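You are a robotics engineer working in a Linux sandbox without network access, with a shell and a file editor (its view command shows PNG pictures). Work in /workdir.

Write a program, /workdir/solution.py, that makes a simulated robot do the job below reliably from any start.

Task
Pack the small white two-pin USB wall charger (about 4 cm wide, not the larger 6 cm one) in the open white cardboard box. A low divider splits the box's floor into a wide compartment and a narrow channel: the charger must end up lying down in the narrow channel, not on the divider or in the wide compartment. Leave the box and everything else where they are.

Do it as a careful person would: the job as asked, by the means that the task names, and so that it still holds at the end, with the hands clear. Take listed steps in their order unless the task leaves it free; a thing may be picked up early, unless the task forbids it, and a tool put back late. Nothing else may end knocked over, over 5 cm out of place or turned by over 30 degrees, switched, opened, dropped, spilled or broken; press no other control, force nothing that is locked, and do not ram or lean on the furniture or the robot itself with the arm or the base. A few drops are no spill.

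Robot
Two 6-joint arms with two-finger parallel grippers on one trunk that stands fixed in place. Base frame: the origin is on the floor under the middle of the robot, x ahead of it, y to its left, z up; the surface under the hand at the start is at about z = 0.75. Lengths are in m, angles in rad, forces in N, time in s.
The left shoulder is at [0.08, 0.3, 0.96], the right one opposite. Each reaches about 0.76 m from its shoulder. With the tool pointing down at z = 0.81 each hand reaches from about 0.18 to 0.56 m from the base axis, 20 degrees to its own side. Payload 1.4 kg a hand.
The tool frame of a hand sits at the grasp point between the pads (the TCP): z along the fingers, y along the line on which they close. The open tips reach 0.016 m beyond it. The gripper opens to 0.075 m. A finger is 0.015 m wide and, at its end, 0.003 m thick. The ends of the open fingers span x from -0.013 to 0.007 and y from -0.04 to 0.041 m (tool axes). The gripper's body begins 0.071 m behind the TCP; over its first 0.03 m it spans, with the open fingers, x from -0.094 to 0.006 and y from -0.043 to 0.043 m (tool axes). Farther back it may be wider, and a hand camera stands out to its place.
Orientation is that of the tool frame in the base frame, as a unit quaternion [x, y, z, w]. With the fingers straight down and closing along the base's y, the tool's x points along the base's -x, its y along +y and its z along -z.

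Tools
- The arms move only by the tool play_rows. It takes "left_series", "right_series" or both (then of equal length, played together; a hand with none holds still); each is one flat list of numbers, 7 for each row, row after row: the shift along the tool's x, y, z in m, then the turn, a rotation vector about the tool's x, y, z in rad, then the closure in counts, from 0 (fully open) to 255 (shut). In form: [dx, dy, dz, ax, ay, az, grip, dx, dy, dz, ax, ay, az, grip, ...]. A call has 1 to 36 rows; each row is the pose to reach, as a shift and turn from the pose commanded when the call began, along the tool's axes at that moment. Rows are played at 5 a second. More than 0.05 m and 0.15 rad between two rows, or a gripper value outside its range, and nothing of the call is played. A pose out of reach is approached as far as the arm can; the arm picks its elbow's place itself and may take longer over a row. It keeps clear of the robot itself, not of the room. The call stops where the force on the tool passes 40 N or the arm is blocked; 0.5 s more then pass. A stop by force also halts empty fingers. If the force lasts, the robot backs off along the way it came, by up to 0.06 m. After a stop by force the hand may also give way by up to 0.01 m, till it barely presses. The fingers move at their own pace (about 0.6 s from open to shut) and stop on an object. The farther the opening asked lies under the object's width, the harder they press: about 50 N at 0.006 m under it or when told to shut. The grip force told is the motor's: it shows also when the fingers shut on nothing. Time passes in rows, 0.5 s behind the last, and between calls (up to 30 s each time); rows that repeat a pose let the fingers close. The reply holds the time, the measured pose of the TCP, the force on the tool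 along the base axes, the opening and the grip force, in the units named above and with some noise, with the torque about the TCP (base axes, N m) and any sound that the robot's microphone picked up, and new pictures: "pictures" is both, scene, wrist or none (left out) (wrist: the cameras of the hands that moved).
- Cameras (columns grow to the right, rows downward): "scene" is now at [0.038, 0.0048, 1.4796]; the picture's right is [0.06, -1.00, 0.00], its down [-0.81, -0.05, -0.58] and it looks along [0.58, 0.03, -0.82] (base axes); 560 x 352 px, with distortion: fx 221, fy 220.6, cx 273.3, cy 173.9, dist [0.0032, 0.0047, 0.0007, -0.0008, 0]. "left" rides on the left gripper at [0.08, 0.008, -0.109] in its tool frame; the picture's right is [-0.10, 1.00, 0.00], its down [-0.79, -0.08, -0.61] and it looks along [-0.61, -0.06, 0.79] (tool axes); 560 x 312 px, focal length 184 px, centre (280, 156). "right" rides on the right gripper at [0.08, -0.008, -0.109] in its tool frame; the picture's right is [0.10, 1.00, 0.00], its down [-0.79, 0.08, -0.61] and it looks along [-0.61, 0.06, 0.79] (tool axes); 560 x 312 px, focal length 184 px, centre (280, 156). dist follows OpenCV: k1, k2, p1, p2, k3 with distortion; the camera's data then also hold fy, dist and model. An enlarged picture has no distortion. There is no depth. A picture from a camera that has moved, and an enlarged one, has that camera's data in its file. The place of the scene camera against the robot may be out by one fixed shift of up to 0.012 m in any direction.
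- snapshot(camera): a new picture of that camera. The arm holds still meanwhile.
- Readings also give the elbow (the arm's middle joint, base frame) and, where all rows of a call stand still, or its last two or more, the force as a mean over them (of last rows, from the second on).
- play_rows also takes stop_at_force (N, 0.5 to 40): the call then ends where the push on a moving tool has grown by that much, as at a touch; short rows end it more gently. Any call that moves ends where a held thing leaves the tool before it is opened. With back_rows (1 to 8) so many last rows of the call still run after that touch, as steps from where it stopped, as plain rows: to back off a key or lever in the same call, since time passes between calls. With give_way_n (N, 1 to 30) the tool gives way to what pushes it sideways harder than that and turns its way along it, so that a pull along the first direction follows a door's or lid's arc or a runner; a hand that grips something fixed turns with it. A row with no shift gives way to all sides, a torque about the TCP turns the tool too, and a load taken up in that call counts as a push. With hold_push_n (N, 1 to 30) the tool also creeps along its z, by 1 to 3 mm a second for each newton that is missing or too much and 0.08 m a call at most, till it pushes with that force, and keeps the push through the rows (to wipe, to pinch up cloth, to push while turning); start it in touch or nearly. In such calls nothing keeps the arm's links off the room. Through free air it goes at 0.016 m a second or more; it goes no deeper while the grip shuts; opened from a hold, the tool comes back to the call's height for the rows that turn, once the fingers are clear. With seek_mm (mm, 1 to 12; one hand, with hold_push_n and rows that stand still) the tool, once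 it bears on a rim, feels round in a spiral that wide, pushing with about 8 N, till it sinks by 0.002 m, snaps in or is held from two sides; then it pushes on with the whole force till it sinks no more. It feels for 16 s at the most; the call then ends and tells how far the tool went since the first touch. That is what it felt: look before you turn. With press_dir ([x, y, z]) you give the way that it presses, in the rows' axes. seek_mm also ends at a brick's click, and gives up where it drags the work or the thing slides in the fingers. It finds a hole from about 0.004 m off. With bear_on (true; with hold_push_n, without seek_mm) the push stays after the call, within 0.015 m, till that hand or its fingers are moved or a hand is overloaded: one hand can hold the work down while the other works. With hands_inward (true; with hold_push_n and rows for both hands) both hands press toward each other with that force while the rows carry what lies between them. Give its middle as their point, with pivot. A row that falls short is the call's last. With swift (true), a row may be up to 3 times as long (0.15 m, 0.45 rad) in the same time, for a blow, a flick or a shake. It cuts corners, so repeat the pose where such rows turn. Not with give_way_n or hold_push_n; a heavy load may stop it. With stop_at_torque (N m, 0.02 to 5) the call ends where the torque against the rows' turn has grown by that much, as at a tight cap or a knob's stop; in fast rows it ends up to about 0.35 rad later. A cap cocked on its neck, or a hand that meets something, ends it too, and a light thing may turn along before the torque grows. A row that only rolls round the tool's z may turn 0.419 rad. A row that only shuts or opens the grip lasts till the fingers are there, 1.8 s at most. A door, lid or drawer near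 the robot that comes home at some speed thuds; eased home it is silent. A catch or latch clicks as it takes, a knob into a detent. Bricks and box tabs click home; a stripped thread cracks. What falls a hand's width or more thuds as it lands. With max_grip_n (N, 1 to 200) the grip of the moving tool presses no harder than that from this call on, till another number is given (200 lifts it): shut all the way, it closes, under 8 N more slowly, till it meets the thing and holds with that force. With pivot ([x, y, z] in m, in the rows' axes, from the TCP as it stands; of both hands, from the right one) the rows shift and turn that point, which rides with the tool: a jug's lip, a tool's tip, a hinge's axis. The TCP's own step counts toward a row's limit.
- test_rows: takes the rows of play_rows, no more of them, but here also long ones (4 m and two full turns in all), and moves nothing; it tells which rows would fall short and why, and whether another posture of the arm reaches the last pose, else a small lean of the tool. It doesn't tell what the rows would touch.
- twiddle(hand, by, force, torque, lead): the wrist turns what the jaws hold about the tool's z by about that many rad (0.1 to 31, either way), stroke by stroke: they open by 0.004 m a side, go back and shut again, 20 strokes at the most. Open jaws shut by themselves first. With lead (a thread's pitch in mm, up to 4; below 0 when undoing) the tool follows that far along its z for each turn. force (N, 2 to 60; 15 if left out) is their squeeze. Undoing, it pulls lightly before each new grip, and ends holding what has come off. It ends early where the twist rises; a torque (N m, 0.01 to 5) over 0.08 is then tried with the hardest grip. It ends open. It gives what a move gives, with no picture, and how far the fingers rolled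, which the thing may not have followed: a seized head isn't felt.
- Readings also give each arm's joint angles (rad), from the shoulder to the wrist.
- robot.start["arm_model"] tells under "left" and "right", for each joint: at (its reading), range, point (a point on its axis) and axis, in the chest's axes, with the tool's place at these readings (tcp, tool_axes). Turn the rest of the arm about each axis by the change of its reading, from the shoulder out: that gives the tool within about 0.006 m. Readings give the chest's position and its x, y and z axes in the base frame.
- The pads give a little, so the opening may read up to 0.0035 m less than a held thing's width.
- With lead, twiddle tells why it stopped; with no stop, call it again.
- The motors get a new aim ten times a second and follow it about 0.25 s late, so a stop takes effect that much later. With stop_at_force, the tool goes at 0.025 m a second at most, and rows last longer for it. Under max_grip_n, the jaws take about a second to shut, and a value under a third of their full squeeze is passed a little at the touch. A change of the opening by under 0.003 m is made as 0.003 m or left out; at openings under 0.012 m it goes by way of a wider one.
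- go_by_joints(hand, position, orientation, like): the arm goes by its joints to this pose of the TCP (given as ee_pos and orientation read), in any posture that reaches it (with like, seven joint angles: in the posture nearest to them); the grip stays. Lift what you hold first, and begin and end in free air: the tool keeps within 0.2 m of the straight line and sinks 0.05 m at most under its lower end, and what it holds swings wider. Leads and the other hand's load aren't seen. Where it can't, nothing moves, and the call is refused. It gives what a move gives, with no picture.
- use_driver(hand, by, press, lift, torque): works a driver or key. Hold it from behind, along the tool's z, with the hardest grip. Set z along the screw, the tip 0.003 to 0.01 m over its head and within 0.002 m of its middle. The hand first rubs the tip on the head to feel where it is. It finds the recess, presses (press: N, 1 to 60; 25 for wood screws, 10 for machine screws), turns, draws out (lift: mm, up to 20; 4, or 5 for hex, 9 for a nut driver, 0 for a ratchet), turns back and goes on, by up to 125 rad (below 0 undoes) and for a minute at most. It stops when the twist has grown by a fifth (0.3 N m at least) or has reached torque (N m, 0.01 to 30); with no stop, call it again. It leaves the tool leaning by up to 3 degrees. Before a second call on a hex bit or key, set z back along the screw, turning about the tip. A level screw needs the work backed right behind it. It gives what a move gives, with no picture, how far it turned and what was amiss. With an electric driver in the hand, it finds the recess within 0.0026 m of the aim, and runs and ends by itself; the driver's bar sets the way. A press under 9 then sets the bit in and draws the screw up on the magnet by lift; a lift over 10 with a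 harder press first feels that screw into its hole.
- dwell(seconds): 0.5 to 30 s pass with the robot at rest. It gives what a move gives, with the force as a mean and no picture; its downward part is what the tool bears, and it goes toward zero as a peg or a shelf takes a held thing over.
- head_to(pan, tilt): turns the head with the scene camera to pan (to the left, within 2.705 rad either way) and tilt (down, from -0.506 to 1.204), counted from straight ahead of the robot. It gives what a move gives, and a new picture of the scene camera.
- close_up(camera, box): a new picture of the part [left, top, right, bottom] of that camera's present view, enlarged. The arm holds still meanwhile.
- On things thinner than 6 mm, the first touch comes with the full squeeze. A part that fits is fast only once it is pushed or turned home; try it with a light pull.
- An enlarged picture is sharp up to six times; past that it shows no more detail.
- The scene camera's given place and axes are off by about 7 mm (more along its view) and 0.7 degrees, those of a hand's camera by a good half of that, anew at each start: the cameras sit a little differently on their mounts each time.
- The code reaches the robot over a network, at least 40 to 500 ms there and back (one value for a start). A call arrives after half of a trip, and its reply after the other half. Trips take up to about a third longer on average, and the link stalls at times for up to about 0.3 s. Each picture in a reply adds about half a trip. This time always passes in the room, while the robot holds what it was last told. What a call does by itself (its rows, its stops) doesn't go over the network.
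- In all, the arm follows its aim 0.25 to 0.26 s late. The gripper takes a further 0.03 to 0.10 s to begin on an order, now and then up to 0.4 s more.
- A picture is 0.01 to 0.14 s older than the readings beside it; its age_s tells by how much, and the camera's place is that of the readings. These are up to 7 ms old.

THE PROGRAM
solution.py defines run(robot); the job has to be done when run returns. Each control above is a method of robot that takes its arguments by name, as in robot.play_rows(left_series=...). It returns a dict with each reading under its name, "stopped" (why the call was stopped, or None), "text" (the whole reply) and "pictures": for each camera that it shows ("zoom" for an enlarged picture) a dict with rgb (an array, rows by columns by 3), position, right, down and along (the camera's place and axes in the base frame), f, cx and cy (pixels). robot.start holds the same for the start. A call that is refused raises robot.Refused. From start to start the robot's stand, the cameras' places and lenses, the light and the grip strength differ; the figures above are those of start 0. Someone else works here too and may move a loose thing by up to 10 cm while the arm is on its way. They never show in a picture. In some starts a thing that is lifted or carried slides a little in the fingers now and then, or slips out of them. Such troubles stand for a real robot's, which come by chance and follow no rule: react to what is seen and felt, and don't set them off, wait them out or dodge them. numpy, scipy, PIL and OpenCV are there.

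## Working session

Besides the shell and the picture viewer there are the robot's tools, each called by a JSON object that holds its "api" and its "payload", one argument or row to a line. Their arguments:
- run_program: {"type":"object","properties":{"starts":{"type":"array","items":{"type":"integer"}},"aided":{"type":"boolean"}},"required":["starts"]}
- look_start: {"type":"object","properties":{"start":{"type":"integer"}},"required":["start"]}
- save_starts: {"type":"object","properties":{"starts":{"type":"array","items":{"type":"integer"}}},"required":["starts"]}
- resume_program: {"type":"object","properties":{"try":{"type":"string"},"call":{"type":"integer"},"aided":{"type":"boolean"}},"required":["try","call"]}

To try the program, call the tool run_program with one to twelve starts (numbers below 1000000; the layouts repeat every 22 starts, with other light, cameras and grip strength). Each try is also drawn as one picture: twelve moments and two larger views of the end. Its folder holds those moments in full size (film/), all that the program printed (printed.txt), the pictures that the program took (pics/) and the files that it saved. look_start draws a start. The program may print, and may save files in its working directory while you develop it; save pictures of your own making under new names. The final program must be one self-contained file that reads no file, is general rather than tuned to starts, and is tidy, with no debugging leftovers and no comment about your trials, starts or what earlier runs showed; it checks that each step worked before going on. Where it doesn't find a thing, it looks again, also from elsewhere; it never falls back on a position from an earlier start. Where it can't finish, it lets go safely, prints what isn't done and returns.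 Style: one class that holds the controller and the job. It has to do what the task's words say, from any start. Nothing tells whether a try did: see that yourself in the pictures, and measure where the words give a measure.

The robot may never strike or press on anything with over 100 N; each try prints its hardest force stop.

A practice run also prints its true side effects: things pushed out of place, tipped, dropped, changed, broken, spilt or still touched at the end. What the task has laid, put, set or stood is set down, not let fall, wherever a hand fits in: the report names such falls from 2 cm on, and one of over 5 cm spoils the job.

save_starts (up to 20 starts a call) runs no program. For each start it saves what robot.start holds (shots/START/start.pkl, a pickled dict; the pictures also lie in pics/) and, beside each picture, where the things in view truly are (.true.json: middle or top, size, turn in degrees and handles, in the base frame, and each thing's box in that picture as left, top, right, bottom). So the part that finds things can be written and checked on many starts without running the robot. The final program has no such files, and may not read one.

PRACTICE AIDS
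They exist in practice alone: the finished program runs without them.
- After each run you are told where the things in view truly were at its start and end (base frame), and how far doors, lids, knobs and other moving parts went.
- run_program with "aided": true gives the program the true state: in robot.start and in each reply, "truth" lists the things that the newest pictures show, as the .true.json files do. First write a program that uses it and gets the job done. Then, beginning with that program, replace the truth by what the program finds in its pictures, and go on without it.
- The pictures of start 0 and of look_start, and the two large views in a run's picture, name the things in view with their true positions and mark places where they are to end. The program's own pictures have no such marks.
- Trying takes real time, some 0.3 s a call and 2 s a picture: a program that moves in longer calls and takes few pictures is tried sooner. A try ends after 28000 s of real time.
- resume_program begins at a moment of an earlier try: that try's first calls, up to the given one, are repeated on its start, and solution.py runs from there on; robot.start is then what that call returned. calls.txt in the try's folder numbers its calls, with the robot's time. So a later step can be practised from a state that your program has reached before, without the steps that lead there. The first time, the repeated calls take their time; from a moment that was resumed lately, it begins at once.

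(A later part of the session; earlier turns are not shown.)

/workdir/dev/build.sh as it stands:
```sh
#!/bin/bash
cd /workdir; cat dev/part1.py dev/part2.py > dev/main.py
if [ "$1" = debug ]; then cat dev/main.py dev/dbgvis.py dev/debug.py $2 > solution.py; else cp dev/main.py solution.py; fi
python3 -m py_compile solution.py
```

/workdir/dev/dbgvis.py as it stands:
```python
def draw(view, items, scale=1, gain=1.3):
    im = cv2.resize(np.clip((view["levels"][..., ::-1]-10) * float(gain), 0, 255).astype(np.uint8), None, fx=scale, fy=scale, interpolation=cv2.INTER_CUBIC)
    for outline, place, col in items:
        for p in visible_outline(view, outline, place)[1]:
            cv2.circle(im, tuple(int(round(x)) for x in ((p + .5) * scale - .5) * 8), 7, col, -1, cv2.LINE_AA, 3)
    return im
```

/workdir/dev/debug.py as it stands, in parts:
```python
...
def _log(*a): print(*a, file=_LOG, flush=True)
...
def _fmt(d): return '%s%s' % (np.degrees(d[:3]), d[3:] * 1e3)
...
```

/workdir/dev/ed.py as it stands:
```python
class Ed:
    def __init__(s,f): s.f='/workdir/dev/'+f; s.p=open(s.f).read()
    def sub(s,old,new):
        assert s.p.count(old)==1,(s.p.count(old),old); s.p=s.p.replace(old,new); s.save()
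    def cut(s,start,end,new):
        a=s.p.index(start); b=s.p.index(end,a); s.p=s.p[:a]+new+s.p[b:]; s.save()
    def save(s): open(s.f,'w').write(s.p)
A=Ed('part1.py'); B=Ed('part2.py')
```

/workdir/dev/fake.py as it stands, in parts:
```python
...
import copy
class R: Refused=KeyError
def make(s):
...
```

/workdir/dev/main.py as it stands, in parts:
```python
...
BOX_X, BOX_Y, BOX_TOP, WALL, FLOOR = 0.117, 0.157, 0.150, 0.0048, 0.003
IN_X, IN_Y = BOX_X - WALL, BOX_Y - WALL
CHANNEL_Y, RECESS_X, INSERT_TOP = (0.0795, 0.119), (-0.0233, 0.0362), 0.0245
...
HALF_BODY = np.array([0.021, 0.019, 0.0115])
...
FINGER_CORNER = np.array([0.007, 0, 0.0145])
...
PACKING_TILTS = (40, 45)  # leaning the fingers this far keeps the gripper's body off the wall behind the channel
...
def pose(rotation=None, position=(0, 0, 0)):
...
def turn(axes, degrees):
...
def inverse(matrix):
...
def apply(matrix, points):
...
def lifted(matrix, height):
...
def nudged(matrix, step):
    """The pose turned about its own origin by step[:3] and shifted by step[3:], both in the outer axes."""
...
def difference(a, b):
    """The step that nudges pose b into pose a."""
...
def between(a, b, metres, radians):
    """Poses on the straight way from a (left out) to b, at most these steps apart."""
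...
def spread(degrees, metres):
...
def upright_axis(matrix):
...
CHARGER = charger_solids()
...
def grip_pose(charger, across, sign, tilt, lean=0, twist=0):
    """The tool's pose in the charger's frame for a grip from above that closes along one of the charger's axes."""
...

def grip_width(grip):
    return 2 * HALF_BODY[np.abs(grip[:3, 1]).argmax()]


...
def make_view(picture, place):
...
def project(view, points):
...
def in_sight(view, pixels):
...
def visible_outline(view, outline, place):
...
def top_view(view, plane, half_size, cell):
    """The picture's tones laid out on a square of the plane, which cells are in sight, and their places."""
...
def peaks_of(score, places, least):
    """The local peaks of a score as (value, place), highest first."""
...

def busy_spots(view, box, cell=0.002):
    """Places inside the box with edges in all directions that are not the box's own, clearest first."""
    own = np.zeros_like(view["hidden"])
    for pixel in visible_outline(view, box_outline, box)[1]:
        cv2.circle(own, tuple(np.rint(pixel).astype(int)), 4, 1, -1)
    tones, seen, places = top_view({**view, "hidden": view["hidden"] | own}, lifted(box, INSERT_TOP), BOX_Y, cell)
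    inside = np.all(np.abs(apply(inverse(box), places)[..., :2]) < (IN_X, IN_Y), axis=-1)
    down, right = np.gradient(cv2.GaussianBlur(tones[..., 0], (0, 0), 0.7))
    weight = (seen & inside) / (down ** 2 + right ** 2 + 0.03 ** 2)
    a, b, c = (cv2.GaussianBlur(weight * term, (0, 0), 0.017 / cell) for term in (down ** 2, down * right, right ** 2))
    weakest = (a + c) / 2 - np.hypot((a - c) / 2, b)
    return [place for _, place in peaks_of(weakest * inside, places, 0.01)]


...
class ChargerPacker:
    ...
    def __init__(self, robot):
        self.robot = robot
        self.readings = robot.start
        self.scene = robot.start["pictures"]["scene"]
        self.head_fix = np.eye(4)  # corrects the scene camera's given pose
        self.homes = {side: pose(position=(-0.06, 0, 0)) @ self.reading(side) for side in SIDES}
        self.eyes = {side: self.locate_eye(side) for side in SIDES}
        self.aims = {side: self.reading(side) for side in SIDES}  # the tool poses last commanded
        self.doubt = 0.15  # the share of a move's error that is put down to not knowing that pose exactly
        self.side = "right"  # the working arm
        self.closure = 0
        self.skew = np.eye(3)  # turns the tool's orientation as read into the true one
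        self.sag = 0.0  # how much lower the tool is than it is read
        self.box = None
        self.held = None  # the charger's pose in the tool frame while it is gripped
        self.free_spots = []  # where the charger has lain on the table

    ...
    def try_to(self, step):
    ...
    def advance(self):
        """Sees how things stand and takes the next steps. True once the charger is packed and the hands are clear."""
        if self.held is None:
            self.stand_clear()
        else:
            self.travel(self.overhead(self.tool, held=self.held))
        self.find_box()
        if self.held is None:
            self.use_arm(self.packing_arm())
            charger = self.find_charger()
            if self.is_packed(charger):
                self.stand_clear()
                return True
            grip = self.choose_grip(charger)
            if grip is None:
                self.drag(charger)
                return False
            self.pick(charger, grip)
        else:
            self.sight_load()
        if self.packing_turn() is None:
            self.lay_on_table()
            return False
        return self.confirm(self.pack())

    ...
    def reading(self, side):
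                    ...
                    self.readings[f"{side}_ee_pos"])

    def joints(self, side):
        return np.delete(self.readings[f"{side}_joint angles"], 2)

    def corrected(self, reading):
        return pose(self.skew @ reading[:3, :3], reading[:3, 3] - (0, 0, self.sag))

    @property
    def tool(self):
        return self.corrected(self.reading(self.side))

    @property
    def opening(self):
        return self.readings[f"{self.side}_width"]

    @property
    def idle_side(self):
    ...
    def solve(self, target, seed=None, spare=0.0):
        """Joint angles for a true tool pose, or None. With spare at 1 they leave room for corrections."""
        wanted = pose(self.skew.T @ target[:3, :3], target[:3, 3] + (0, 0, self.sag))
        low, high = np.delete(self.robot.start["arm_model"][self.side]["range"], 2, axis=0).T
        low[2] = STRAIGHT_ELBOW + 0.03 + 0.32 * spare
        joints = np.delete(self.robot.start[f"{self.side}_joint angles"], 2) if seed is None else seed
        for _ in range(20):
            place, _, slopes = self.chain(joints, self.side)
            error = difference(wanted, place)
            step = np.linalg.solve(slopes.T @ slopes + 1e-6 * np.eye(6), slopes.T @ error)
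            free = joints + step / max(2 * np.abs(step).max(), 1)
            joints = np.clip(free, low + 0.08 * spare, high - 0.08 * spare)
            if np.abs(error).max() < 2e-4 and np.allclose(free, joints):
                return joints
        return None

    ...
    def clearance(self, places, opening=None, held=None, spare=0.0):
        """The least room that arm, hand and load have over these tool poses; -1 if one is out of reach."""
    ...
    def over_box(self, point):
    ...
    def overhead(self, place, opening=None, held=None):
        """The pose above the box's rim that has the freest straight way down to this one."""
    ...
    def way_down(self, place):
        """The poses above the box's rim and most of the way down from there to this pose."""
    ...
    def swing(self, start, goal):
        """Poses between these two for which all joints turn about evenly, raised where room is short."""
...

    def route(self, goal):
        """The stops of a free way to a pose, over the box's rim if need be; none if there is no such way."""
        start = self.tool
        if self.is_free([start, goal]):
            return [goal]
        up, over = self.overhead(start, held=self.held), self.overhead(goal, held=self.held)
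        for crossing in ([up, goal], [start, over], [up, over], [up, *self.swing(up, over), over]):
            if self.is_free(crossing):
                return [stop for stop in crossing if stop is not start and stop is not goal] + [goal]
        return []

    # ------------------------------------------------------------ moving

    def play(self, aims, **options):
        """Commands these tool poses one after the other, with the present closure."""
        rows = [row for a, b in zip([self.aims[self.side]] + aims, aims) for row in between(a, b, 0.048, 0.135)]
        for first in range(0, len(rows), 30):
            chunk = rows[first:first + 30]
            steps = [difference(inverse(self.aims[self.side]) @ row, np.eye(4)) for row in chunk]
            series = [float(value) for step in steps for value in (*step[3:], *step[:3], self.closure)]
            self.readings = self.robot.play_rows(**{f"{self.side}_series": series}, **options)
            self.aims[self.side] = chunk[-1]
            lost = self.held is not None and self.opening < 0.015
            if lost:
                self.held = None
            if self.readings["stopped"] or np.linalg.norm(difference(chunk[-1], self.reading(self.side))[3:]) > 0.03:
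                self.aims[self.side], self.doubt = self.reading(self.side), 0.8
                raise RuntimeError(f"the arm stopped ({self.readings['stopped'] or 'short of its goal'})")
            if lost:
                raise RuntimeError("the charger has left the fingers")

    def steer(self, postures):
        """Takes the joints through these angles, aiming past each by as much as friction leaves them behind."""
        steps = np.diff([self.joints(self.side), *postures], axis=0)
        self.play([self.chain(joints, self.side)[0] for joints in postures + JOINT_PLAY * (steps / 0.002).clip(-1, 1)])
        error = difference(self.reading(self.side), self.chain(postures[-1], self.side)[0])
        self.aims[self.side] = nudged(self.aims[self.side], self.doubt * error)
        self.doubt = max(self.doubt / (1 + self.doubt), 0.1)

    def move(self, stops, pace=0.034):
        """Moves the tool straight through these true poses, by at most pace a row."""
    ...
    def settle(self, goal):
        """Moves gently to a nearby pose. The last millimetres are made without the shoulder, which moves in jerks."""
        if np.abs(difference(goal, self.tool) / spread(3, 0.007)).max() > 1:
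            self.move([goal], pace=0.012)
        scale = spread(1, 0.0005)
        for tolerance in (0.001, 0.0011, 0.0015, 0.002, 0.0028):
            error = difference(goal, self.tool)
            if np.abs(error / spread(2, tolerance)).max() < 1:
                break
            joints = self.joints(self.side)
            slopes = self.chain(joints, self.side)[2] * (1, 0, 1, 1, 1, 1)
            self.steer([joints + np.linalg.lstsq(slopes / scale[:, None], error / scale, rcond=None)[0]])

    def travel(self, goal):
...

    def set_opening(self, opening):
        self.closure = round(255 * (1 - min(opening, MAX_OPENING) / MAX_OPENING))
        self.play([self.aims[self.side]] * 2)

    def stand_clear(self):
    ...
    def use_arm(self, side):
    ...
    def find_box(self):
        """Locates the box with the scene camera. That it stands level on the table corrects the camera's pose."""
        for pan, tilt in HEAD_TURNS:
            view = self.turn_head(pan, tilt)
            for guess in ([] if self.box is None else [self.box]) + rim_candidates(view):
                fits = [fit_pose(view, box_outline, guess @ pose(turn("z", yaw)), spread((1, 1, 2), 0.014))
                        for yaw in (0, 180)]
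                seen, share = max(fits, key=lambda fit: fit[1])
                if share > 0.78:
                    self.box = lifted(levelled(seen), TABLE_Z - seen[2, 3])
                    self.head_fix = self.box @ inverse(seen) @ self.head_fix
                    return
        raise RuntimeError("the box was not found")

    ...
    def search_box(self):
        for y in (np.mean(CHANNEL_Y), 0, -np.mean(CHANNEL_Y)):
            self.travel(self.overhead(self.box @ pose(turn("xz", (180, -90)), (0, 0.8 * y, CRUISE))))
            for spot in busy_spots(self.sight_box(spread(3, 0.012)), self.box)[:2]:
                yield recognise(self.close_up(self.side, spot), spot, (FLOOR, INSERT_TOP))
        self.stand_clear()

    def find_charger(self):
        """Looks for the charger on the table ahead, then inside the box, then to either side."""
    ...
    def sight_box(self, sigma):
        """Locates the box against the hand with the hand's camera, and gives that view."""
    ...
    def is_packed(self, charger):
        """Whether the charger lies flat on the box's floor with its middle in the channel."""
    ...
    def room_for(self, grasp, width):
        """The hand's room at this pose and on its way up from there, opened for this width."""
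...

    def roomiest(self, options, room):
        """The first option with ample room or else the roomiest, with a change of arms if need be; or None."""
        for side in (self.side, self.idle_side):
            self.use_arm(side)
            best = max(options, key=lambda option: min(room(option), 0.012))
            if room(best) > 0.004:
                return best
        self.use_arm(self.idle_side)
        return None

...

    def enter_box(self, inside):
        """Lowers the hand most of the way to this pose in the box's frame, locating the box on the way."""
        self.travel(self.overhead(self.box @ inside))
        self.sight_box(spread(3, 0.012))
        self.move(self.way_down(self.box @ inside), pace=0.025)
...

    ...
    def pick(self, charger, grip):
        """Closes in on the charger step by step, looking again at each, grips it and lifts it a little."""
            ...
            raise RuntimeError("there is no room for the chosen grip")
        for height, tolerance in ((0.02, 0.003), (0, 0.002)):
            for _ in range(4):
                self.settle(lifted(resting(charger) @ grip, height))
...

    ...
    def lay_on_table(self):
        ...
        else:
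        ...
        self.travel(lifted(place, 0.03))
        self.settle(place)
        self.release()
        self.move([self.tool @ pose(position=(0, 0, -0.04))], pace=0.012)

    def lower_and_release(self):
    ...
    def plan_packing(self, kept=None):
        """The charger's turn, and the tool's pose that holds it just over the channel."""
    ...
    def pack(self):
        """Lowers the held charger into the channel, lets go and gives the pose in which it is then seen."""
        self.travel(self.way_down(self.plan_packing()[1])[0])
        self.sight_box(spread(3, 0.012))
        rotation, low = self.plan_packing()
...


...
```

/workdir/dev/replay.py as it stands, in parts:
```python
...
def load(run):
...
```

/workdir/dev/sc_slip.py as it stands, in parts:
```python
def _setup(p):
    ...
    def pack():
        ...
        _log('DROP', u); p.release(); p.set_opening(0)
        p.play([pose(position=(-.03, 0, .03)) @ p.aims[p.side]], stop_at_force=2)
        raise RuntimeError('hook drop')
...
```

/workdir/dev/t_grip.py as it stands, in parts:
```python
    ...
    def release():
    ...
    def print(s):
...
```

```bash
cd /workdir && cat > dev/t_body.py <<'EOF'
import pickle,re,numpy as np
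np.set_printoptions(precision=3,suppress=True,linewidth=160)
D=pickle.load(open('/workdir/runs/016_start0/body.pkl','rb'))
ok=[];bad=[]
for d in D:
    m=re.search(r'\(row (\d+): ([^;]*); short by ([\d.]+)',d['text'])
    k=int(m.group(1))-1 if m else len(d['js'])
    ok+=d['balls'][:k]
    if m:
        b=d['balls'][k]; i=7+(b[7:,0]-b[7:,3]).argmin(); print(m.group(2)[-14:],m.group(3),i,b[i],b[13,:3],b[14,:3])
        if 'body' in m.group(2): bad.append(b)
ok=np.array(ok)[:,7:];bad=np.array(bad)[:,7:]
from scipy.optimize import differential_evolution
def dist(p,B):
    lo=np.array([-.1,-p[1],0]);hi=np.array([p[0],p[1],p[2]])
    be=np.maximum(lo-B[...,:3],B[...,:3]-hi)
    return (np.linalg.norm(np.maximum(be,0),axis=-1)+np.minimum(be.max(-1),0)-B[...,3]).min(1)
f=lambda p:(np.clip(-dist(p,ok),0,1)**2).sum()+10*(np.clip(dist(p,bad),0,1)**2).sum()
r=differential_evolution(f,[(0,.2),(.03,.3),(.9,1.5)],seed=0); print(r.x,r.fun); print(np.sort(dist(r.x,ok))[:30]); print(np.sort(dist(r.x,bad)))
EOF
python3 dev/t_body.py
```

```text
e robot's body 0.008 7 [ 0.16  -0.106  1.134  0.042] [0.264 0.095 1.021] [0.281 0.129 0.947]
e robot's body 0.017 7 [ 0.129 -0.155  1.184  0.042] [0.207 0.008 1.008] [0.241 0.078 0.977]
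e robot's body 0.009 7 [ 0.137 -0.164  1.186  0.042] [0.243 0.019 1.049] [0.269 0.065 0.984]
e robot's body 0.019 7 [-0.112 -0.34   1.136  0.042] [ 0.132 -0.283  1.164] [ 0.208 -0.266  1.133]
e robot's body 0.016 7 [-0.032 -0.369  1.187  0.042] [ 0.165 -0.221  1.132] [ 0.221 -0.18   1.086]
e robot's body 0.025 7 [ 0.128 -0.185  1.199  0.042] [ 0.221 -0.026  1.027] [0.258 0.036 0.984]
e robot's body 0.007 7 [ 0.022 -0.303  1.218  0.042] [ 0.206 -0.289  1.046] [ 0.256 -0.285  0.979]
e robot's body 0.003 7 [ 0.06  -0.299  1.223  0.042] [ 0.126 -0.108  1.072] [ 0.139 -0.069  0.999]
e robot's body 0.014 7 [ 0.131 -0.197  1.202  0.042] [ 0.254 -0.02   1.072] [0.279 0.017 1.001]
e robot's body 0.017 7 [-0.032 -0.339  1.196  0.042] [ 0.194 -0.243  1.137] [ 0.246 -0.221  1.075]
e robot's body 0.021 7 [ 0.157 -0.111  1.14   0.042] [0.257 0.083 1.013] [0.267 0.101 0.932]
e robot's body 0.019 7 [ 0.139 -0.078  1.113  0.042] [0.219 0.146 1.031] [0.235 0.191 0.962]
e robot's body 0.027 7 [ 0.098 -0.211  1.213  0.042] [ 0.152 -0.085  1.001] [ 0.183 -0.012  0.973]
e robot's body 0.008 7 [ 0.112 -0.168  1.194  0.042] [0.189 0.028 1.056] [0.204 0.065 0.982]
e robot's body 0.005 7 [ 0.032 -0.345  1.214  0.042] [ 0.138 -0.173  1.062] [ 0.171 -0.119  1.008]
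e robot's body 0.003 7 [ 0.069 -0.292  1.224  0.042] [ 0.202 -0.175  1.044] [ 0.256 -0.128  1.001]
e robot's body 0.008 7 [-0.042 -0.333  1.191  0.042] [ 0.173 -0.263  1.08 ] [ 0.23  -0.245  1.021]
e robot's body 0.004 7 [ 0.119 -0.082  1.126  0.042] [0.182 0.151 1.054] [0.188 0.173 0.973]
e robot's body 0.008 7 [ 0.099 -0.235  1.218  0.042] [ 0.195 -0.078  1.046] [ 0.217 -0.043  0.973]
e robot's body 0.006 7 [-0.103 -0.27   1.148  0.042] [ 0.145 -0.315  1.17 ] [ 0.217 -0.329  1.13 ]
e robot's body 0.013 7 [ 0.147 -0.114  1.149  0.042] [0.239 0.083 1.021] [0.249 0.104 0.941]
e robot's body 0.006 7 [ 0.079 -0.292  1.224  0.042] [ 0.214 -0.233  1.02 ] [ 0.263 -0.212  0.955]
e robot's body 0.006 7 [ 0.021 -0.324  1.216  0.042] [ 0.19  -0.218  1.062] [ 0.23  -0.192  0.993]
e robot's body 0.014 7 [ 0.131 -0.106  1.147  0.042] [0.209 0.109 1.041] [0.216 0.129 0.96 ]
[0.099 0.244 1.144] 0.03889818987565116
[-0.04  -0.04  -0.037 -0.035 -0.035 -0.033 -0.03  -0.03  -0.028 -0.028 -0.025 -0.024 -0.024 -0.024 -0.022 -0.021 -0.02  -0.02  -0.02  -0.019 -0.018 -0.018
 -0.018 -0.017 -0.016 -0.016 -0.016 -0.016 -0.015 -0.014]
[-0.038 -0.038 -0.025 -0.022 -0.016 -0.016 -0.015 -0.015 -0.015 -0.01  -0.006 -0.005 -0.004 -0.003 -0.002  0.     0.003  0.006  0.01   0.012  0.016  0.017
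  0.019  0.022]
```

```bash
cd /workdir && cat > dev/t_body.py <<'EOF'
import pickle,re,numpy as np
np.set_printoptions(precision=3,suppress=True,linewidth=160)
D=pickle.load(open('/workdir/runs/016_start0/body.pkl','rb'))
ok=[];bad=[]
for d in D:
    m=re.search(r'\(row (\d+): ([^;]*); short by ([\d.]+)',d['text'])
    k=int(m.group(1))-1 if m else len(d['js'])
    ok+=d['balls'][:k]
    if m: bad.append(d['balls'][k])
ok=np.array(ok)[:,7:];bad=np.array(bad)[:,7:]
ok=ok[(ok[:,3:,0].min(1)<.24)]
from scipy.optimize import differential_evolution
def bx(lo,hi,P):
    be=np.maximum(np.array(lo)-P,P-np.array(hi)); return np.linalg.norm(np.maximum(be,0),axis=-1)+np.minimum(be.max(-1),0)
def dist(p,B):
    P=B[...,:3]
    return (np.minimum(bx([-.1,-p[1],0],[p[0],p[1],p[2]],P),bx([-.1,-p[4],p[6]],[p[3],p[4],p[5]],P))-B[...,3]).min(1)
f=lambda p:(np.clip(-dist(p,ok),0,1)**2).sum()+10*(np.clip(dist(p,bad),0,1)**2).sum()
r=differential_evolution(f,[(0,.2),(.03,.3),(.9,1.5),(.05,.2),(.25,.4),(.9,1.15),(.7,.95)],seed=0,maxiter=60,popsize=10); print(r.x,r.fun); print(np.sort(dist(r.x,ok))[:30]); print(dist(r.x,bad))
for b in bad: print(b[-4,:3], b[-1,:3],b[-3,:3])
EOF
python3 dev/t_body.py
```

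```text
[0.099 0.155 1.16  0.095 0.365 1.096 0.816] 0.026886150672172062
[-0.037 -0.037 -0.036 -0.028 -0.027 -0.025 -0.023 -0.023 -0.023 -0.021 -0.02  -0.019 -0.019 -0.019 -0.018 -0.018 -0.018 -0.016 -0.016 -0.016 -0.016 -0.015
 -0.014 -0.014 -0.014 -0.014 -0.013 -0.013 -0.013 -0.012]
[ 0.019 -0.004  0.005 -0.016  0.002  0.003 -0.002 -0.026  0.016 -0.002  0.017 -0.002 -0.02  -0.014 -0.024  0.013 -0.02  -0.022  0.001 -0.008  0.006 -0.005
  0.    -0.01 ]
[0.338 0.06  0.838] [0.25  0.101 0.926] [0.203 0.123 0.913]
[0.172 0.049 0.827] [0.246 0.059 0.934] [0.297 0.075 0.934]
[0.172 0.015 0.865] [0.266 0.028 0.956] [0.318 0.024 0.946]
[ 0.104 -0.251  0.995] [ 0.195 -0.268  1.087] [ 0.248 -0.264  1.079]
[ 0.122 -0.264  0.968] [ 0.204 -0.195  1.044] [ 0.246 -0.167  1.026]
[0.169 0.022 0.848] [0.258 0.011 0.944] [0.311 0.014 0.937]
[ 0.121 -0.339  0.89 ] [ 0.22  -0.277  0.949] [ 0.253 -0.242  0.925]
[ 0.262 -0.127  0.989] [ 0.133 -0.107  0.973] [ 0.108 -0.104  0.925]
[ 0.294 -0.09   0.89 ] [ 0.244 -0.006  0.977] [0.21  0.034 0.966]
[ 0.117 -0.298  0.987] [ 0.215 -0.229  1.04 ] [ 0.249 -0.198  1.012]
[0.168 0.146 0.864] [0.252 0.059 0.916] [0.279 0.022 0.888]
[0.301 0.052 0.914] [0.224 0.156 0.931] [0.208 0.189 0.892]
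[ 0.17  -0.118  0.834] [ 0.188 -0.029  0.928] [0.221 0.014 0.924]
[ 0.255 -0.092  0.979] [0.199 0.025 0.958] [0.199 0.051 0.911]
[ 0.107 -0.104  0.872] [ 0.171 -0.153  0.976] [ 0.221 -0.173  0.974]
[ 0.145 -0.165  0.874] [ 0.244 -0.145  0.959] [ 0.294 -0.131  0.945]
[ 0.181 -0.347  0.907] [ 0.197 -0.244  0.987] [ 0.207 -0.193  0.97 ]
[0.276 0.04  0.992] [0.185 0.128 0.958] [0.172 0.14  0.907]
[ 0.284 -0.182  0.98 ] [ 0.205 -0.082  0.948] [ 0.198 -0.063  0.898]
[ 0.111 -0.332  0.992] [ 0.199 -0.314  1.088] [ 0.249 -0.295  1.08 ]
[ 0.303 -0.047  0.933] [0.232 0.063 0.924] [0.213 0.083 0.878]
[ 0.114 -0.254  0.874] [ 0.234 -0.232  0.922] [ 0.279 -0.232  0.893]
[ 0.223 -0.342  0.949] [ 0.2   -0.214  0.962] [ 0.2   -0.178  0.922]
[ 0.226 -0.042  0.971] [0.207 0.085 0.945] [0.209 0.106 0.896]
```

```bash
cd /workdir; for r in runs/015_start*; do echo "== $r"; cat $r/printed.txt | cut -c1-70 | uniq -c; grep -c '> drag' $r/dbg.txt; grep DROP $r/dbg.txt; done; python3 - <<'EOF'
import re,glob,numpy as np
M=[]
for f in glob.glob('/workdir/runs/01[14]_start*/dbg.txt'):
    for l in open(f):
        m=re.match(r'\s+miss \[(.*)\]\[(.*)\]',l)
        if m: M.append(np.linalg.norm([float(x) for x in m.group(2).split()]))
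print(len(M),np.percentile(M,[50,90,99,100]), np.sort(M)[-12:])
EOF
```

```text
== runs/015_start25
      1 A step failed: the arm stopped (stopped in row 1 (right hand): the for
      1 A step failed: the charger was not found
      1 The charger lies in the narrow channel.
1
DROP -0.5521707764049244
== runs/015_start26
      1 A step failed: the arm stopped (stopped in row 1 (right hand): the for
      1 A step failed: the arm stopped (short of its goal)
      1 The charger lies in the narrow channel.
0
DROP -0.24031156193672
== runs/015_start27
      1 A step failed: the arm stopped (stopped in row 1 (right hand): the for
      1 The charger lies in the narrow channel.
0
DROP -0.5929895727991492
== runs/015_start28
      1 A step failed: the arm stopped (stopped in row 1 (right hand): the for
      1 The charger lies in the narrow channel.
0
DROP 0.766795611152193
== runs/015_start29
      1 A step failed: the arm stopped (stopped in row 1 (right hand): the for
      5 A step failed: the charger was not found
      2 A step failed: the charger is out of the fingers' reach
      1 A step failed: the charger was not found
      1 Not done: the charger was not seen lying in the narrow channel.
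3
DROP -0.6395711221645677
== runs/015_start30
      1 A step failed: the arm stopped (stopped in row 1 (right hand): the for
      1 The charger lies in the narrow channel.
0
DROP 0.2627997505438904
== runs/015_start31
      1 A step failed: the arm stopped (stopped in row 1 (right hand): the for
      3 A step failed: the fingers did not line up with the charger
      9 A step failed: the arm stopped (short of its goal)
      1 Not done: the charger was not seen lying in the narrow channel.
0
DROP -0.14794243748206326
== runs/015_start32
      1 A step failed: the arm stopped (stopped in row 1 (right hand): the for
      1 A step failed: the box is not where it was
      2 A step failed: the box was not found
      1 Not done: the charger was not seen lying in the narrow channel.
6
DROP 0.9300611188623975
206 [ 2.27922233  4.79739283  8.10452979 10.2571926 ] [ 6.03738354  6.07782856  6.0844063   6.11964051  6.45368112  6.6873014
  7.07177488  7.68244753  8.06163755  8.10678728  8.69942527 10.2571926 ]
```

```bash
cd /workdir && grep -n -A22 '> drag' runs/015_start29/dbg.txt | cut -c1-200 | head -70; grep TRUE runs/015_start29/dbg.txt | sed 's/.*TRUE/TRUE/' | uniq | tail; cat dev/replay.py dev/show.py
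```

```text
88:> drag
89-t231.3 rows 2 [ 335.2 -297.8  876. ] F [0.5, 0.7, 1.3] w 0.0 44.8  
90-> travel
91-t236.7 rows 21 [589.2  29.9 968.4] F [-0.6, -1.1, 2.3] w 0.0 44.9  
92-    miss [ 0.3 -0.6 -0.1][2.1 1.4 8.4]
93-  fit 38 box 0.98 [0.8 2.3 0.8][-8.8  6.7 -3.1] 
94-t240.2 rows 8 [589.1  38.3 853. ] F [-3.4, -2.1, 1.9] w 0.0 44.9  
95-    miss [ 0.1 -0.6  0. ][1.7 1.  4.5]
96-  fit 39 box 0.85 [-0.6  0.1 -0. ][-0.1  1.   2. ] 
97-t242.9 rows 4 [592.7  55.4 813.1] F [-11.6, -6.6, 1.5] w 0.0 45.0  
98-    miss [ 0.1 -0.2  0. ][1.6 1.5 2. ]
99-t244.2 rows 1 [592.9  52.3 815.1] F [7.5, 4.3, 0.2] w 0.0 44.2  
100-t245.3 rows 1 [593.   55.5 813.9] F [5.5, 1.9, 0.1] w 0.0 44.0  
101-t246.4 rows 1 [590.9  52.5 812.2] F [0.2, 1.1, 0.6] w 0.0 44.7  
102-    settled [-0.3  0.5  0.4][-0.2 -1.4  1.1]
103-t249.2 rows 8 [592.7  65.8 824.5] F [11.7, 5.7, -3.4] w 0.0 45.2  
104-    miss [0.1 0.2 0.1][ 1.  -0.6 -3.6]
105-< drag cpu 6.3
106-> stand_clear
107-> travel
108-t255.8 rows 26 [ 334. -298.  880.] F [0.2, -0.2, 2.1] w 0.0 44.7  
109-    miss [ 0.4 -0.1 -0.1][ 0.1 -0.1 -2. ]
110-t257.5 rows 2 [ 333.1 -298.3  877.4] F [-1.3, 0.1, 1.3] w 0.075 0.0  
--
215:> drag
216-> stand_clear
217-> stand_clear
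218-!! drag RuntimeError("the charger is out of the fingers' reach")
219-> stand_clear
220-> find_box
221-  fit 122 box 0.98 [-0. -0. -0.][-3.5 12.7 -0.8] 
222-  fit 122 box 0.74 [ 0. -0. -0.][-3.3 13.  -1.1] 
223-> find_charger
224-> travel
225-t740.9 rows 19 [563.5  19.  961.4] F [-8.8, -5.8, -3.9] w 0.075 0.1  
226-    miss [0.2 0.3 0.1][-2.   1.2  1.4]
227-  fit 126 box 0.95 [-0.5  2.4  0.9][ -4.3 -13.7  -4.1] 
228-< find_charger cpu 16.8
229-> choose_grip
230-> stand_clear
231-> travel
232-t756.2 rows 19 [ 334.4 -297.4  878.6] F [0.7, -1.1, 2.2] w 0.075 0.0  
233-    miss [ 0.  -0.1  0.2][ 0.5  0.5 -1. ]
234-> stand_clear
235-< choose_grip cpu 4.2
236:> drag
237-> stand_clear
238-> stand_clear
239-!! drag RuntimeError("the charger is out of the fingers' reach")
240-> stand_clear
241-> find_box
242-  fit 128 box 0.98 [-0.   0.   0.1][-3.4 10.8 -2. ] 
243-  fit 128 box 0.76 [ 0.  -0.  -0.1][-2.3 11.3 -3.3] 
244-> find_charger
245-> travel
246-t788.0 rows 19 [563.2  17.  960.6] F [-11.2, -8.5, -3.7] w 0.075 0.1  
247-    miss [ 0.2  0.2 -0.2][-2.3  0.1  0.6]
248-  fit 132 box 0.94 [-0.4  2.4  0.7][ -4.3 -12.3  -4.2] 
249-> travel
250-t805.1 rows 4 [567.1 -53.8 955.7] F [13.1, 7.5, 3.0] w 0.075 0.0  
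251-    miss [ 0.  -0.2 -0.2][ 0.7 -0.4 -0.4]
252-  fit 135 box 0.94 [ 1.2 -0.7 -0.8][ 0.3 -2.5 -0.8] 
253-> travel
254-t822.1 rows 4 [ 560.4 -141.2  957.1] F [-10.3, -5.8, -2.9] w 0.075 0.1  
255-    miss [-0.   0.4  0.1][-0.5  0.8 -2. ]
256-  fit 138 box 0.84 [-2.9  0.2 -0. ][ -1.4   0.6 -12.9] 
257-> stand_clear
258-> travel
TRUE [-226.4   88.3   11. ] yaw 3 tilt 90 z[0.75, 0.773]
TRUE [-226.4   88.3   24. ] yaw 3 tilt 90 z[0.762, 0.786]
import sys,pickle,time
sys.path.insert(0,'/workdir/dev')
exec(open('/workdir/dev/part1.py').read()); exec(open('/workdir/dev/dbgvis.py').read())
from sheet import sheet
np.set_printoptions(precision=2,suppress=True,linewidth=200)
def load(run):
    out=[]
    for f in pickle.load(open(f'/workdir/runs/{run}/fits.pkl','rb')):
        v=make_view(dict(rgb=cv2.imdecode(f['png'],1),f=f['f'][0],fy=f['f'][1],cx=f['c'][0]+.5,cy=f['c'][1]+.5),f['pose'])
        v['hidden']=cv2.imdecode(f['hid'],0); v['box']=f['box']; f['view']=v; out.append(f)
    return out
import sys,glob,cv2
sys.path.insert(0,'/workdir/dev')
from sheet import sheet
ims=[]
for a in sys.argv[1:]:
    if 'start' in a: run=a; continue
    for f in sorted(glob.glob('/workdir/runs/%s/fit%03d_*.jpg'%(run,int(a)))):
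        im=cv2.imread(f); cv2.putText(im,run[9:]+' '+a,(4,18),0,.6,(0,255,255),2); ims.append(im)
sheet(ims,'/tmp/s.png',3,.8)
```

```bash
cd /workdir && python3 - <<'EOF'
exec(open('/workdir/dev/ed.py').read())
A.p=A.p[:A.p.index('def busy_spots')]+'''def odd_spots(view, box, cell=0.002):
    """Places inside the box that are paler than their strip of it, or have edges in all directions; clearest first."""
    plane, own_edges = lifted(box, INSERT_TOP + 0.004), np.zeros_like(view["hidden"])
    for pixel in visible_outline(view, box_outline, box)[1]:
        cv2.circle(own_edges, tuple(np.rint(pixel).astype(int)), 4, 1, -1)
    tones, seen, places = top_view(view, plane, BOX_Y, cell)
    seen &= np.all(np.abs(apply(inverse(box), places)[..., :2]) < (IN_X - 3 * cell, IN_Y - cell), axis=-1)
    whiteness = np.ma.array(tones[..., 0] + 2 * tones[..., 1], mask=~seen)
    excess = (whiteness - np.ma.median(whiteness, axis=1, keepdims=True)).filled(0).clip(0)
    pale = cv2.GaussianBlur(excess, (0, 0), 0.012 / cell)
    down, right = np.gradient(cv2.GaussianBlur(tones[..., 0], (0, 0), 0.7))
    weight = (seen & in_sight({"hidden": own_edges}, project(view, places))) / (down ** 2 + right ** 2 + 0.03 ** 2)
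    a, b, c = (cv2.GaussianBlur(weight * term, (0, 0), 0.017 / cell) for term in (down ** 2, down * right, right ** 2))
    busy = (a + c) / 2 - np.hypot((a - c) / 2, b)
    ranks = zip(*(peaks_of(score * seen, places, 0) for score in (pale, busy)))
    return [place for rank in ranks for _, place in rank]
'''
A.save()
B.sub("busy_spots(self.sight_box(spread(3, 0.012)), self.box)[:2]","odd_spots(self.sight_box(spread(3, 0.012)), self.box)[:3]")
EOF
cat > dev/t_busy.py <<'EOF'
exec(open('/workdir/dev/replay.py').read())
out=[]
for f in pickle.load(open('/tmp/busy.pkl','rb')):
    v=make_view(dict(rgb=cv2.imdecode(f['png'],1),f=f['f'][0],fy=f['f'][1],cx=f['c'][0]+.5,cy=f['c'][1]+.5),f['pose']); v['hidden']=cv2.imdecode(f['hid'],0); box=f['place']
    r=[int(1e3*np.linalg.norm((apply(inverse(box),s)-f['rel'])[:2])) for s in odd_spots(v,box)[:4]]
    out.append(r)
print(out); print([(np.array([min(r[:k]) for r in out])<22).sum() for k in (1,2,3,4)],len(out))
EOF
ls /tmp/busy.pkl || python3 dev/mk_busy.py; python3 dev/t_busy.py
```

```text
/tmp/busy.pkl
[[11, 16, 93, 75], [13, 20, 91, 135], [12, 21, 86, 60], [20, 189, 134, 165], [9, 14, 158, 58], [9, 13, 201, 25], [21, 15, 124, 26], [21, 31, 145, 177], [91, 17, 152, 46], [90, 14, 97, 39], [8, 21, 69, 35], [23, 162, 120, 142], [7, 29, 46, 57], [10, 21, 85, 133], [11, 20, 73, 132], [20, 10, 75, 31], [23, 12, 67, 58], [10, 46, 93, 29], [64, 25, 76, 40], [10, 14, 105, 25], [10, 26, 55, 123], [26, 30, 102, 100], [16, 219, 104, 186], [3, 14, 62, 110], [3, 15, 75, 11], [5, 14, 47, 106], [16, 63, 104, 32], [16, 94, 105, 122], [27, 210, 104, 230], [15, 43, 102, 40], [24, 9, 127, 28], [4, 15, 64, 124], [3, 14, 84, 91], [12, 118, 73, 13], [13, 16, 74, 128]]
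[np.int64(27), np.int64(31), np.int64(31), np.int64(31)] 35
```

```bash
cd /workdir && python3 - <<'EOF'
exec(open('/workdir/dev/ed.py').read())
B.sub("self.box)[:3]:","self.box)[:2]:")
B.sub("self.head_fix = self.box @ inverse(seen) @ self.head_fix","self.head_fix = nudged(self.box @ inverse(seen) @ self.head_fix, np.zeros(6))") if False else None
# grips
A.sub('''def grip_width(grip):''','''def all_grips(charger):
    """The grips from above that suit the way the charger rests, the handiest first."""
    axes = ((1, 2), (2,), (1, 0))[upright_axis(charger)]
    tilts = sorted(range(-34, 58, 7), key=lambda tilt: abs(tilt - 15))
    choices = itertools.product((0, 18, -18), (0, 12, -12, 22, -22), axes, tilts, (1, -1))
    return [grip_pose(charger, across, sign, tilt, lean, twist) for twist, lean, across, tilt, sign in choices
            if across != 0 or (twist == 0 and abs(lean) < 15 and tilt > 0)]


def grip_width(grip):''')
B.sub('''    @property
    def tool(self):''','''    def as_read(self, place):
        return pose(self.skew.T @ place[:3, :3], place[:3, 3] + (0, 0, self.sag))

    @property
    def tool(self):''')
B.sub('''        wanted = pose(self.skew.T @ target[:3, :3], target[:3, 3] + (0, 0, self.sag))
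''','''        wanted = self.as_read(target)
''')
B.cut('    def route(self, goal):','    def steer(','''    def route(self, goal):
        """The stops of a free way to a pose, over the box's rim if need be; none if there is no such way."""
        def crossings():
            yield [start, goal]
            up, over = self.overhead(start, held=self.held), self.overhead(goal, held=self.held)
            yield from ([up, goal], [start, over], [up, over], [up, *self.swing(up, over), over])

        start = self.tool
        for crossing in filter(self.is_free, crossings()):
            stops = [stop for stop in crossing if stop is not start and stop is not goal] + [goal]
            if "would meet" not in self.robot.test_rows(**self.series(map(self.as_read, stops)))["text"]:
                return stops
        return []

    # ------------------------------------------------------------ moving

    def series(self, aims):
        """The working arm's rows for these tool poses, with the present closure."""
        steps = [difference(inverse(self.aims[self.side]) @ aim, np.eye(4)) for aim in aims]
        return {f"{self.side}_series": [float(v) for step in steps for v in (*step[3:], *step[:3], self.closure)]}

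    def play(self, aims):
        """Commands these tool poses one after the other."""
        rows = [row for a, b in zip([self.aims[self.side]] + aims, aims) for row in between(a, b, 0.048, 0.135)]
        for first in range(0, len(rows), 30):
            chunk = rows[first:first + 30]
            self.readings = self.robot.play_rows(**self.series(chunk))
            self.aims[self.side] = chunk[-1]
            lost = self.held is not None and self.opening < 0.015
            if lost:
                self.held = None
            if self.readings["stopped"] or np.linalg.norm(difference(chunk[-1], self.reading(self.side))[3:]) > 0.03:
                self.aims[self.side], self.doubt = self.reading(self.side), 0.8
                raise RuntimeError(f"the arm stopped ({self.readings['stopped'] or 'short of its goal'})")
            if lost:
                raise RuntimeError("the charger has left the fingers")

''')
B.sub("self.doubt = max(self.doubt / (1 + self.doubt), 0.1)","self.doubt /= 1 + self.doubt")
B.sub("self.doubt = 0.15","self.doubt = 0.12")
B.sub('''                break
            joints = self.joints(self.side)
''','''                break
            if np.linalg.norm(error[3:]) > 0.011:
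                raise RuntimeError("something is in the hand's way")
            joints = self.joints(self.side)
''')
B.cut('    def roomiest(','    def enter_box(','''    def roomiest(self, options):
        """Of these tool poses, each with a width to open for, the first with ample room or else the roomiest."""
        rooms = np.array([min(0.012, *(self.room_for(place, width) for place in places)) for width, places in options])
        for k in np.argsort(-rooms, kind="stable")[:20]:
            if rooms[k] > 0.004 and self.route(self.overhead(options[k][1][0])):
                return options[k][1]
        return None

    def choose_grip(self, charger):
        """A grip from which the charger can be packed or, failing that, the roomiest one of either arm; or None."""
        if upright_axis(charger) == 2:
            for lean, tilt, sign in itertools.product((0, 8, -8), PACKING_TILTS, (1, -1)):
                grip = grip_pose(charger, 0, sign, tilt, lean)
                if self.room_for(charger @ grip, grip_width(grip)) > 0.011 and self.route(charger @ grip):
                    return grip
        for side in (self.side, self.idle_side):
            self.use_arm(side)
            grasp = self.roomiest([(grip_width(grip), [charger @ grip]) for grip in all_grips(charger)])
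            if grasp:
                return inverse(charger) @ grasp[0]
        self.use_arm(self.idle_side)
        return None

    def way_out(self, inside):
        """The shortest shift in the box's frame after which the charger is packed or can be gripped."""
        x, y, _ = inside[:3, 3]
        goals = itertools.product((np.mean(RECESS_X), 0.06, -0.06), (np.clip(y, 0, np.mean(CHANNEL_Y)),))
        for way in sorted((np.array([u - x, v - y, 0]) for u, v in goals), key=np.linalg.norm):
            charger = self.box @ pose(position=way) @ inside
            if self.is_packed(charger) or any(self.room_for(charger @ grip, grip_width(grip)) > 0.005
                                              for grip in all_grips(charger)):
                return way
        raise RuntimeError("the charger lies where it cannot be gripped")

    def drag(self, charger):
        """Draws the charger to a better place in the box with a fingertip on its top."""
        if not self.over_box(charger[:3, 3]):
            raise RuntimeError("there is no room to grip the charger")
        inside = inverse(self.box) @ charger
        way, body = self.way_out(inside), apply(inside, CHARGER[0])
        top = body[body[:, 2] > body[:, 2].max() - 0.003].mean(0)
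        turns = [turn("yxz", (-tilt, 180 + lean, yaw))
                 for lean, tilt, yaw in itertools.product((0, 15, -15, 30, -30), (25, 10, 40, 52), range(0, 360, 30))]
        stroke = self.roomiest([(0, [self.box @ pose(rotation, end - rotation @ FINGER_CORNER) for end in ends])
                                for ends in ((top, top + way), (top, top + way / 2)) for rotation in turns])
        if not stroke:
            raise RuntimeError("the charger is out of the fingers' reach")
        stroke = inverse(self.box) @ stroke
        self.set_opening(0)
        self.enter_box(stroke[0])
        start, end = self.box @ stroke
        self.settle(lifted(start, 0.008))
        self.move([lifted(start, -0.006), lifted(end, -0.006), lifted(end, 0.025)], pace=0.008)

''')
B.sub('''        self.settle(place)
        self.release()

    def packing_pose''','''        self.try_to(lambda: self.settle(place))
        self.release()

    def packing_pose''')
EOF
sed -i 's/        p.play(\[pose(position=(-.03, 0, .03)) @ p.aims\[p.side\]\], stop_at_force=2)//' dev/sc_slip.py
sed -i "s/^class R: Refused=KeyError/class R:\n    Refused=KeyError\n    def test_rows(s,**k): return {'text':''}/" dev/fake.py
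dev/build.sh debug; (python3 dev/t_grip.py box 1 24 > /tmp/g1.txt 2>&1 &) ; python3 dev/t_grip.py table 1 24; cat /tmp/g1.txt
```

```text
done
4 1 post 0 [-59. -67.  14.] yaw 145 dragr [the charger is out of ] dragr [the charger is out of ] dragr [the charger is out of ] dragr [the charger is out of ] dragr [the charger is out of ] dragr [the charger is out of ] [Not done: the charger ] 68s
```

```bash
cd /workdir && sleep 200; cat /tmp/g1.txt; python3 - <<'EOF'
exec(open('/workdir/dev/ed.py').read())
B.sub("self.route(self.overhead(options[k][1][0]))","self.route(options[k][1][0])")
B.sub('''        stroke = inverse(self.box) @ stroke
        self.set_opening(0)
''','''        stroke = inverse(self.box) @ stroke
''')
B.sub('''        stroke = self.roomiest([(0,''','''        self.set_opening(0)
        stroke = self.roomiest([(0,''')
EOF
(python3 dev/t_grip.py box 1 24 > /tmp/g2.txt 2>&1 &) ; timeout 330 python3 dev/t_grip.py table 2 40; cat /tmp/g2.txt
```

```text
4 1 post 0 [-59. -67.  14.] yaw 145 dragr [the charger is out of ] dragr [the charger is out of ] dragr [the charger is out of ] dragr [the charger is out of ] dragr [the charger is out of ] dragr [the charger is out of ] [Not done: the charger ] 68s
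13 1 post 1 [  18. -133.   43.] yaw 152 dragr [the charger is out of ] dragr [the charger is out of ] dragr [the charger is out of ] dragr [the charger is out of ] dragr [the charger is out of ] dragr [the charger is out of ] [Not done: the charger ] 56s
done
29 2 post 1 [-176.  129.   19.] yaw 22 pickr2 rel [a pose is out of reach] pickr0 rel [The charger lies in th] 6s
32 2 post 1 [-176.  128.   19.] yaw 149 pickr2 rel [a pose is out of reach] pickr0 rel [The charger lies in th] 9s
done
4 1 post 0 [-59. -67.  14.] yaw 145 dragr [the charger is out of ] dragr [the charger is out of ] dragr [the charger is out of ] dragr [the charger is out of ] dragr [the charger is out of ] dragr [the charger is out of ] [Not done: the charger ] 63s
```

```bash
cd /workdir && python3 - <<'EOF'
exec(open('/workdir/dev/ed.py').read())
B.sub('''            self.travel(self.overhead(self.tool, held=self.held))
''','''            self.rise()
''')
B.sub('''    def set_opening(self''','''    def rise(self):
        self.travel(self.overhead(self.tool, held=self.held))

    def set_opening(self''')
B.sub('''        self.travel(self.way_down(self.plan_packing()[1])[0])
''','''        self.rise()
        self.travel(self.way_down(self.plan_packing()[1])[0])
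''')
B.sub('''        for height, tolerance in ((0.02, 0.003), (0, 0.002)):
''','''        between_pins = width == 2 * HALF_BODY[0]
        for height, tolerance in ((0.02, 0.003), (0, 0.002 if between_pins else 0.003)):
''')
EOF
cat > dev/sc_move.py <<'EOF'


def _setup(p):
    """lay the charger elsewhere, then let the program believe the old place once; misplace the box once too"""
    rng = np.random.default_rng(int(p.robot.start['pictures']['scene']['rgb'].sum()))
    p.find_box(); old = p.find_charger(); p.pick(old, p.choose_grip(old))
    while True:
        a = rng.uniform(0, 7); yaw = rng.choice([rng.uniform(-30, 30), rng.uniform(-180, 180)])
        new = nudged(old, np.r_[0, 0, np.radians(yaw), rng.uniform(.02, .1) * np.array([np.cos(a), np.sin(a)]), 0]); new[2, 3] = .7635
        place = new @ inverse(p.held)
        if new[0, 3] > .25 and p.room_for(place, p.opening) > .012 and p.clearance([place], held=p.held) > .008 and p.route(lifted(place, .02)): break
    _log('MOVE', _fmt(difference(new, old)))
    p.travel(lifted(place, .02)); p.settle(place); p.release(); p.move([lifted(p.tool, .05)]); p.stand_clear()
    p.free_spots = [old[:2, 3]]
    def find():
        del p.find_charger; return old
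    def pack():
        del p.pack
        a = rng.uniform(1.6, 4.7); d = rng.uniform(.02, .1) * np.array([np.cos(a), np.sin(a)]); _log('BOX', d * 1e3)
        p.rise(); p.box[:2, 3] += d
        return p.pack()
    p.find_charger, p.pack = find, pack
EOF
dev/build.sh debug dev/sc_move.py
```

```text
(no output)
```

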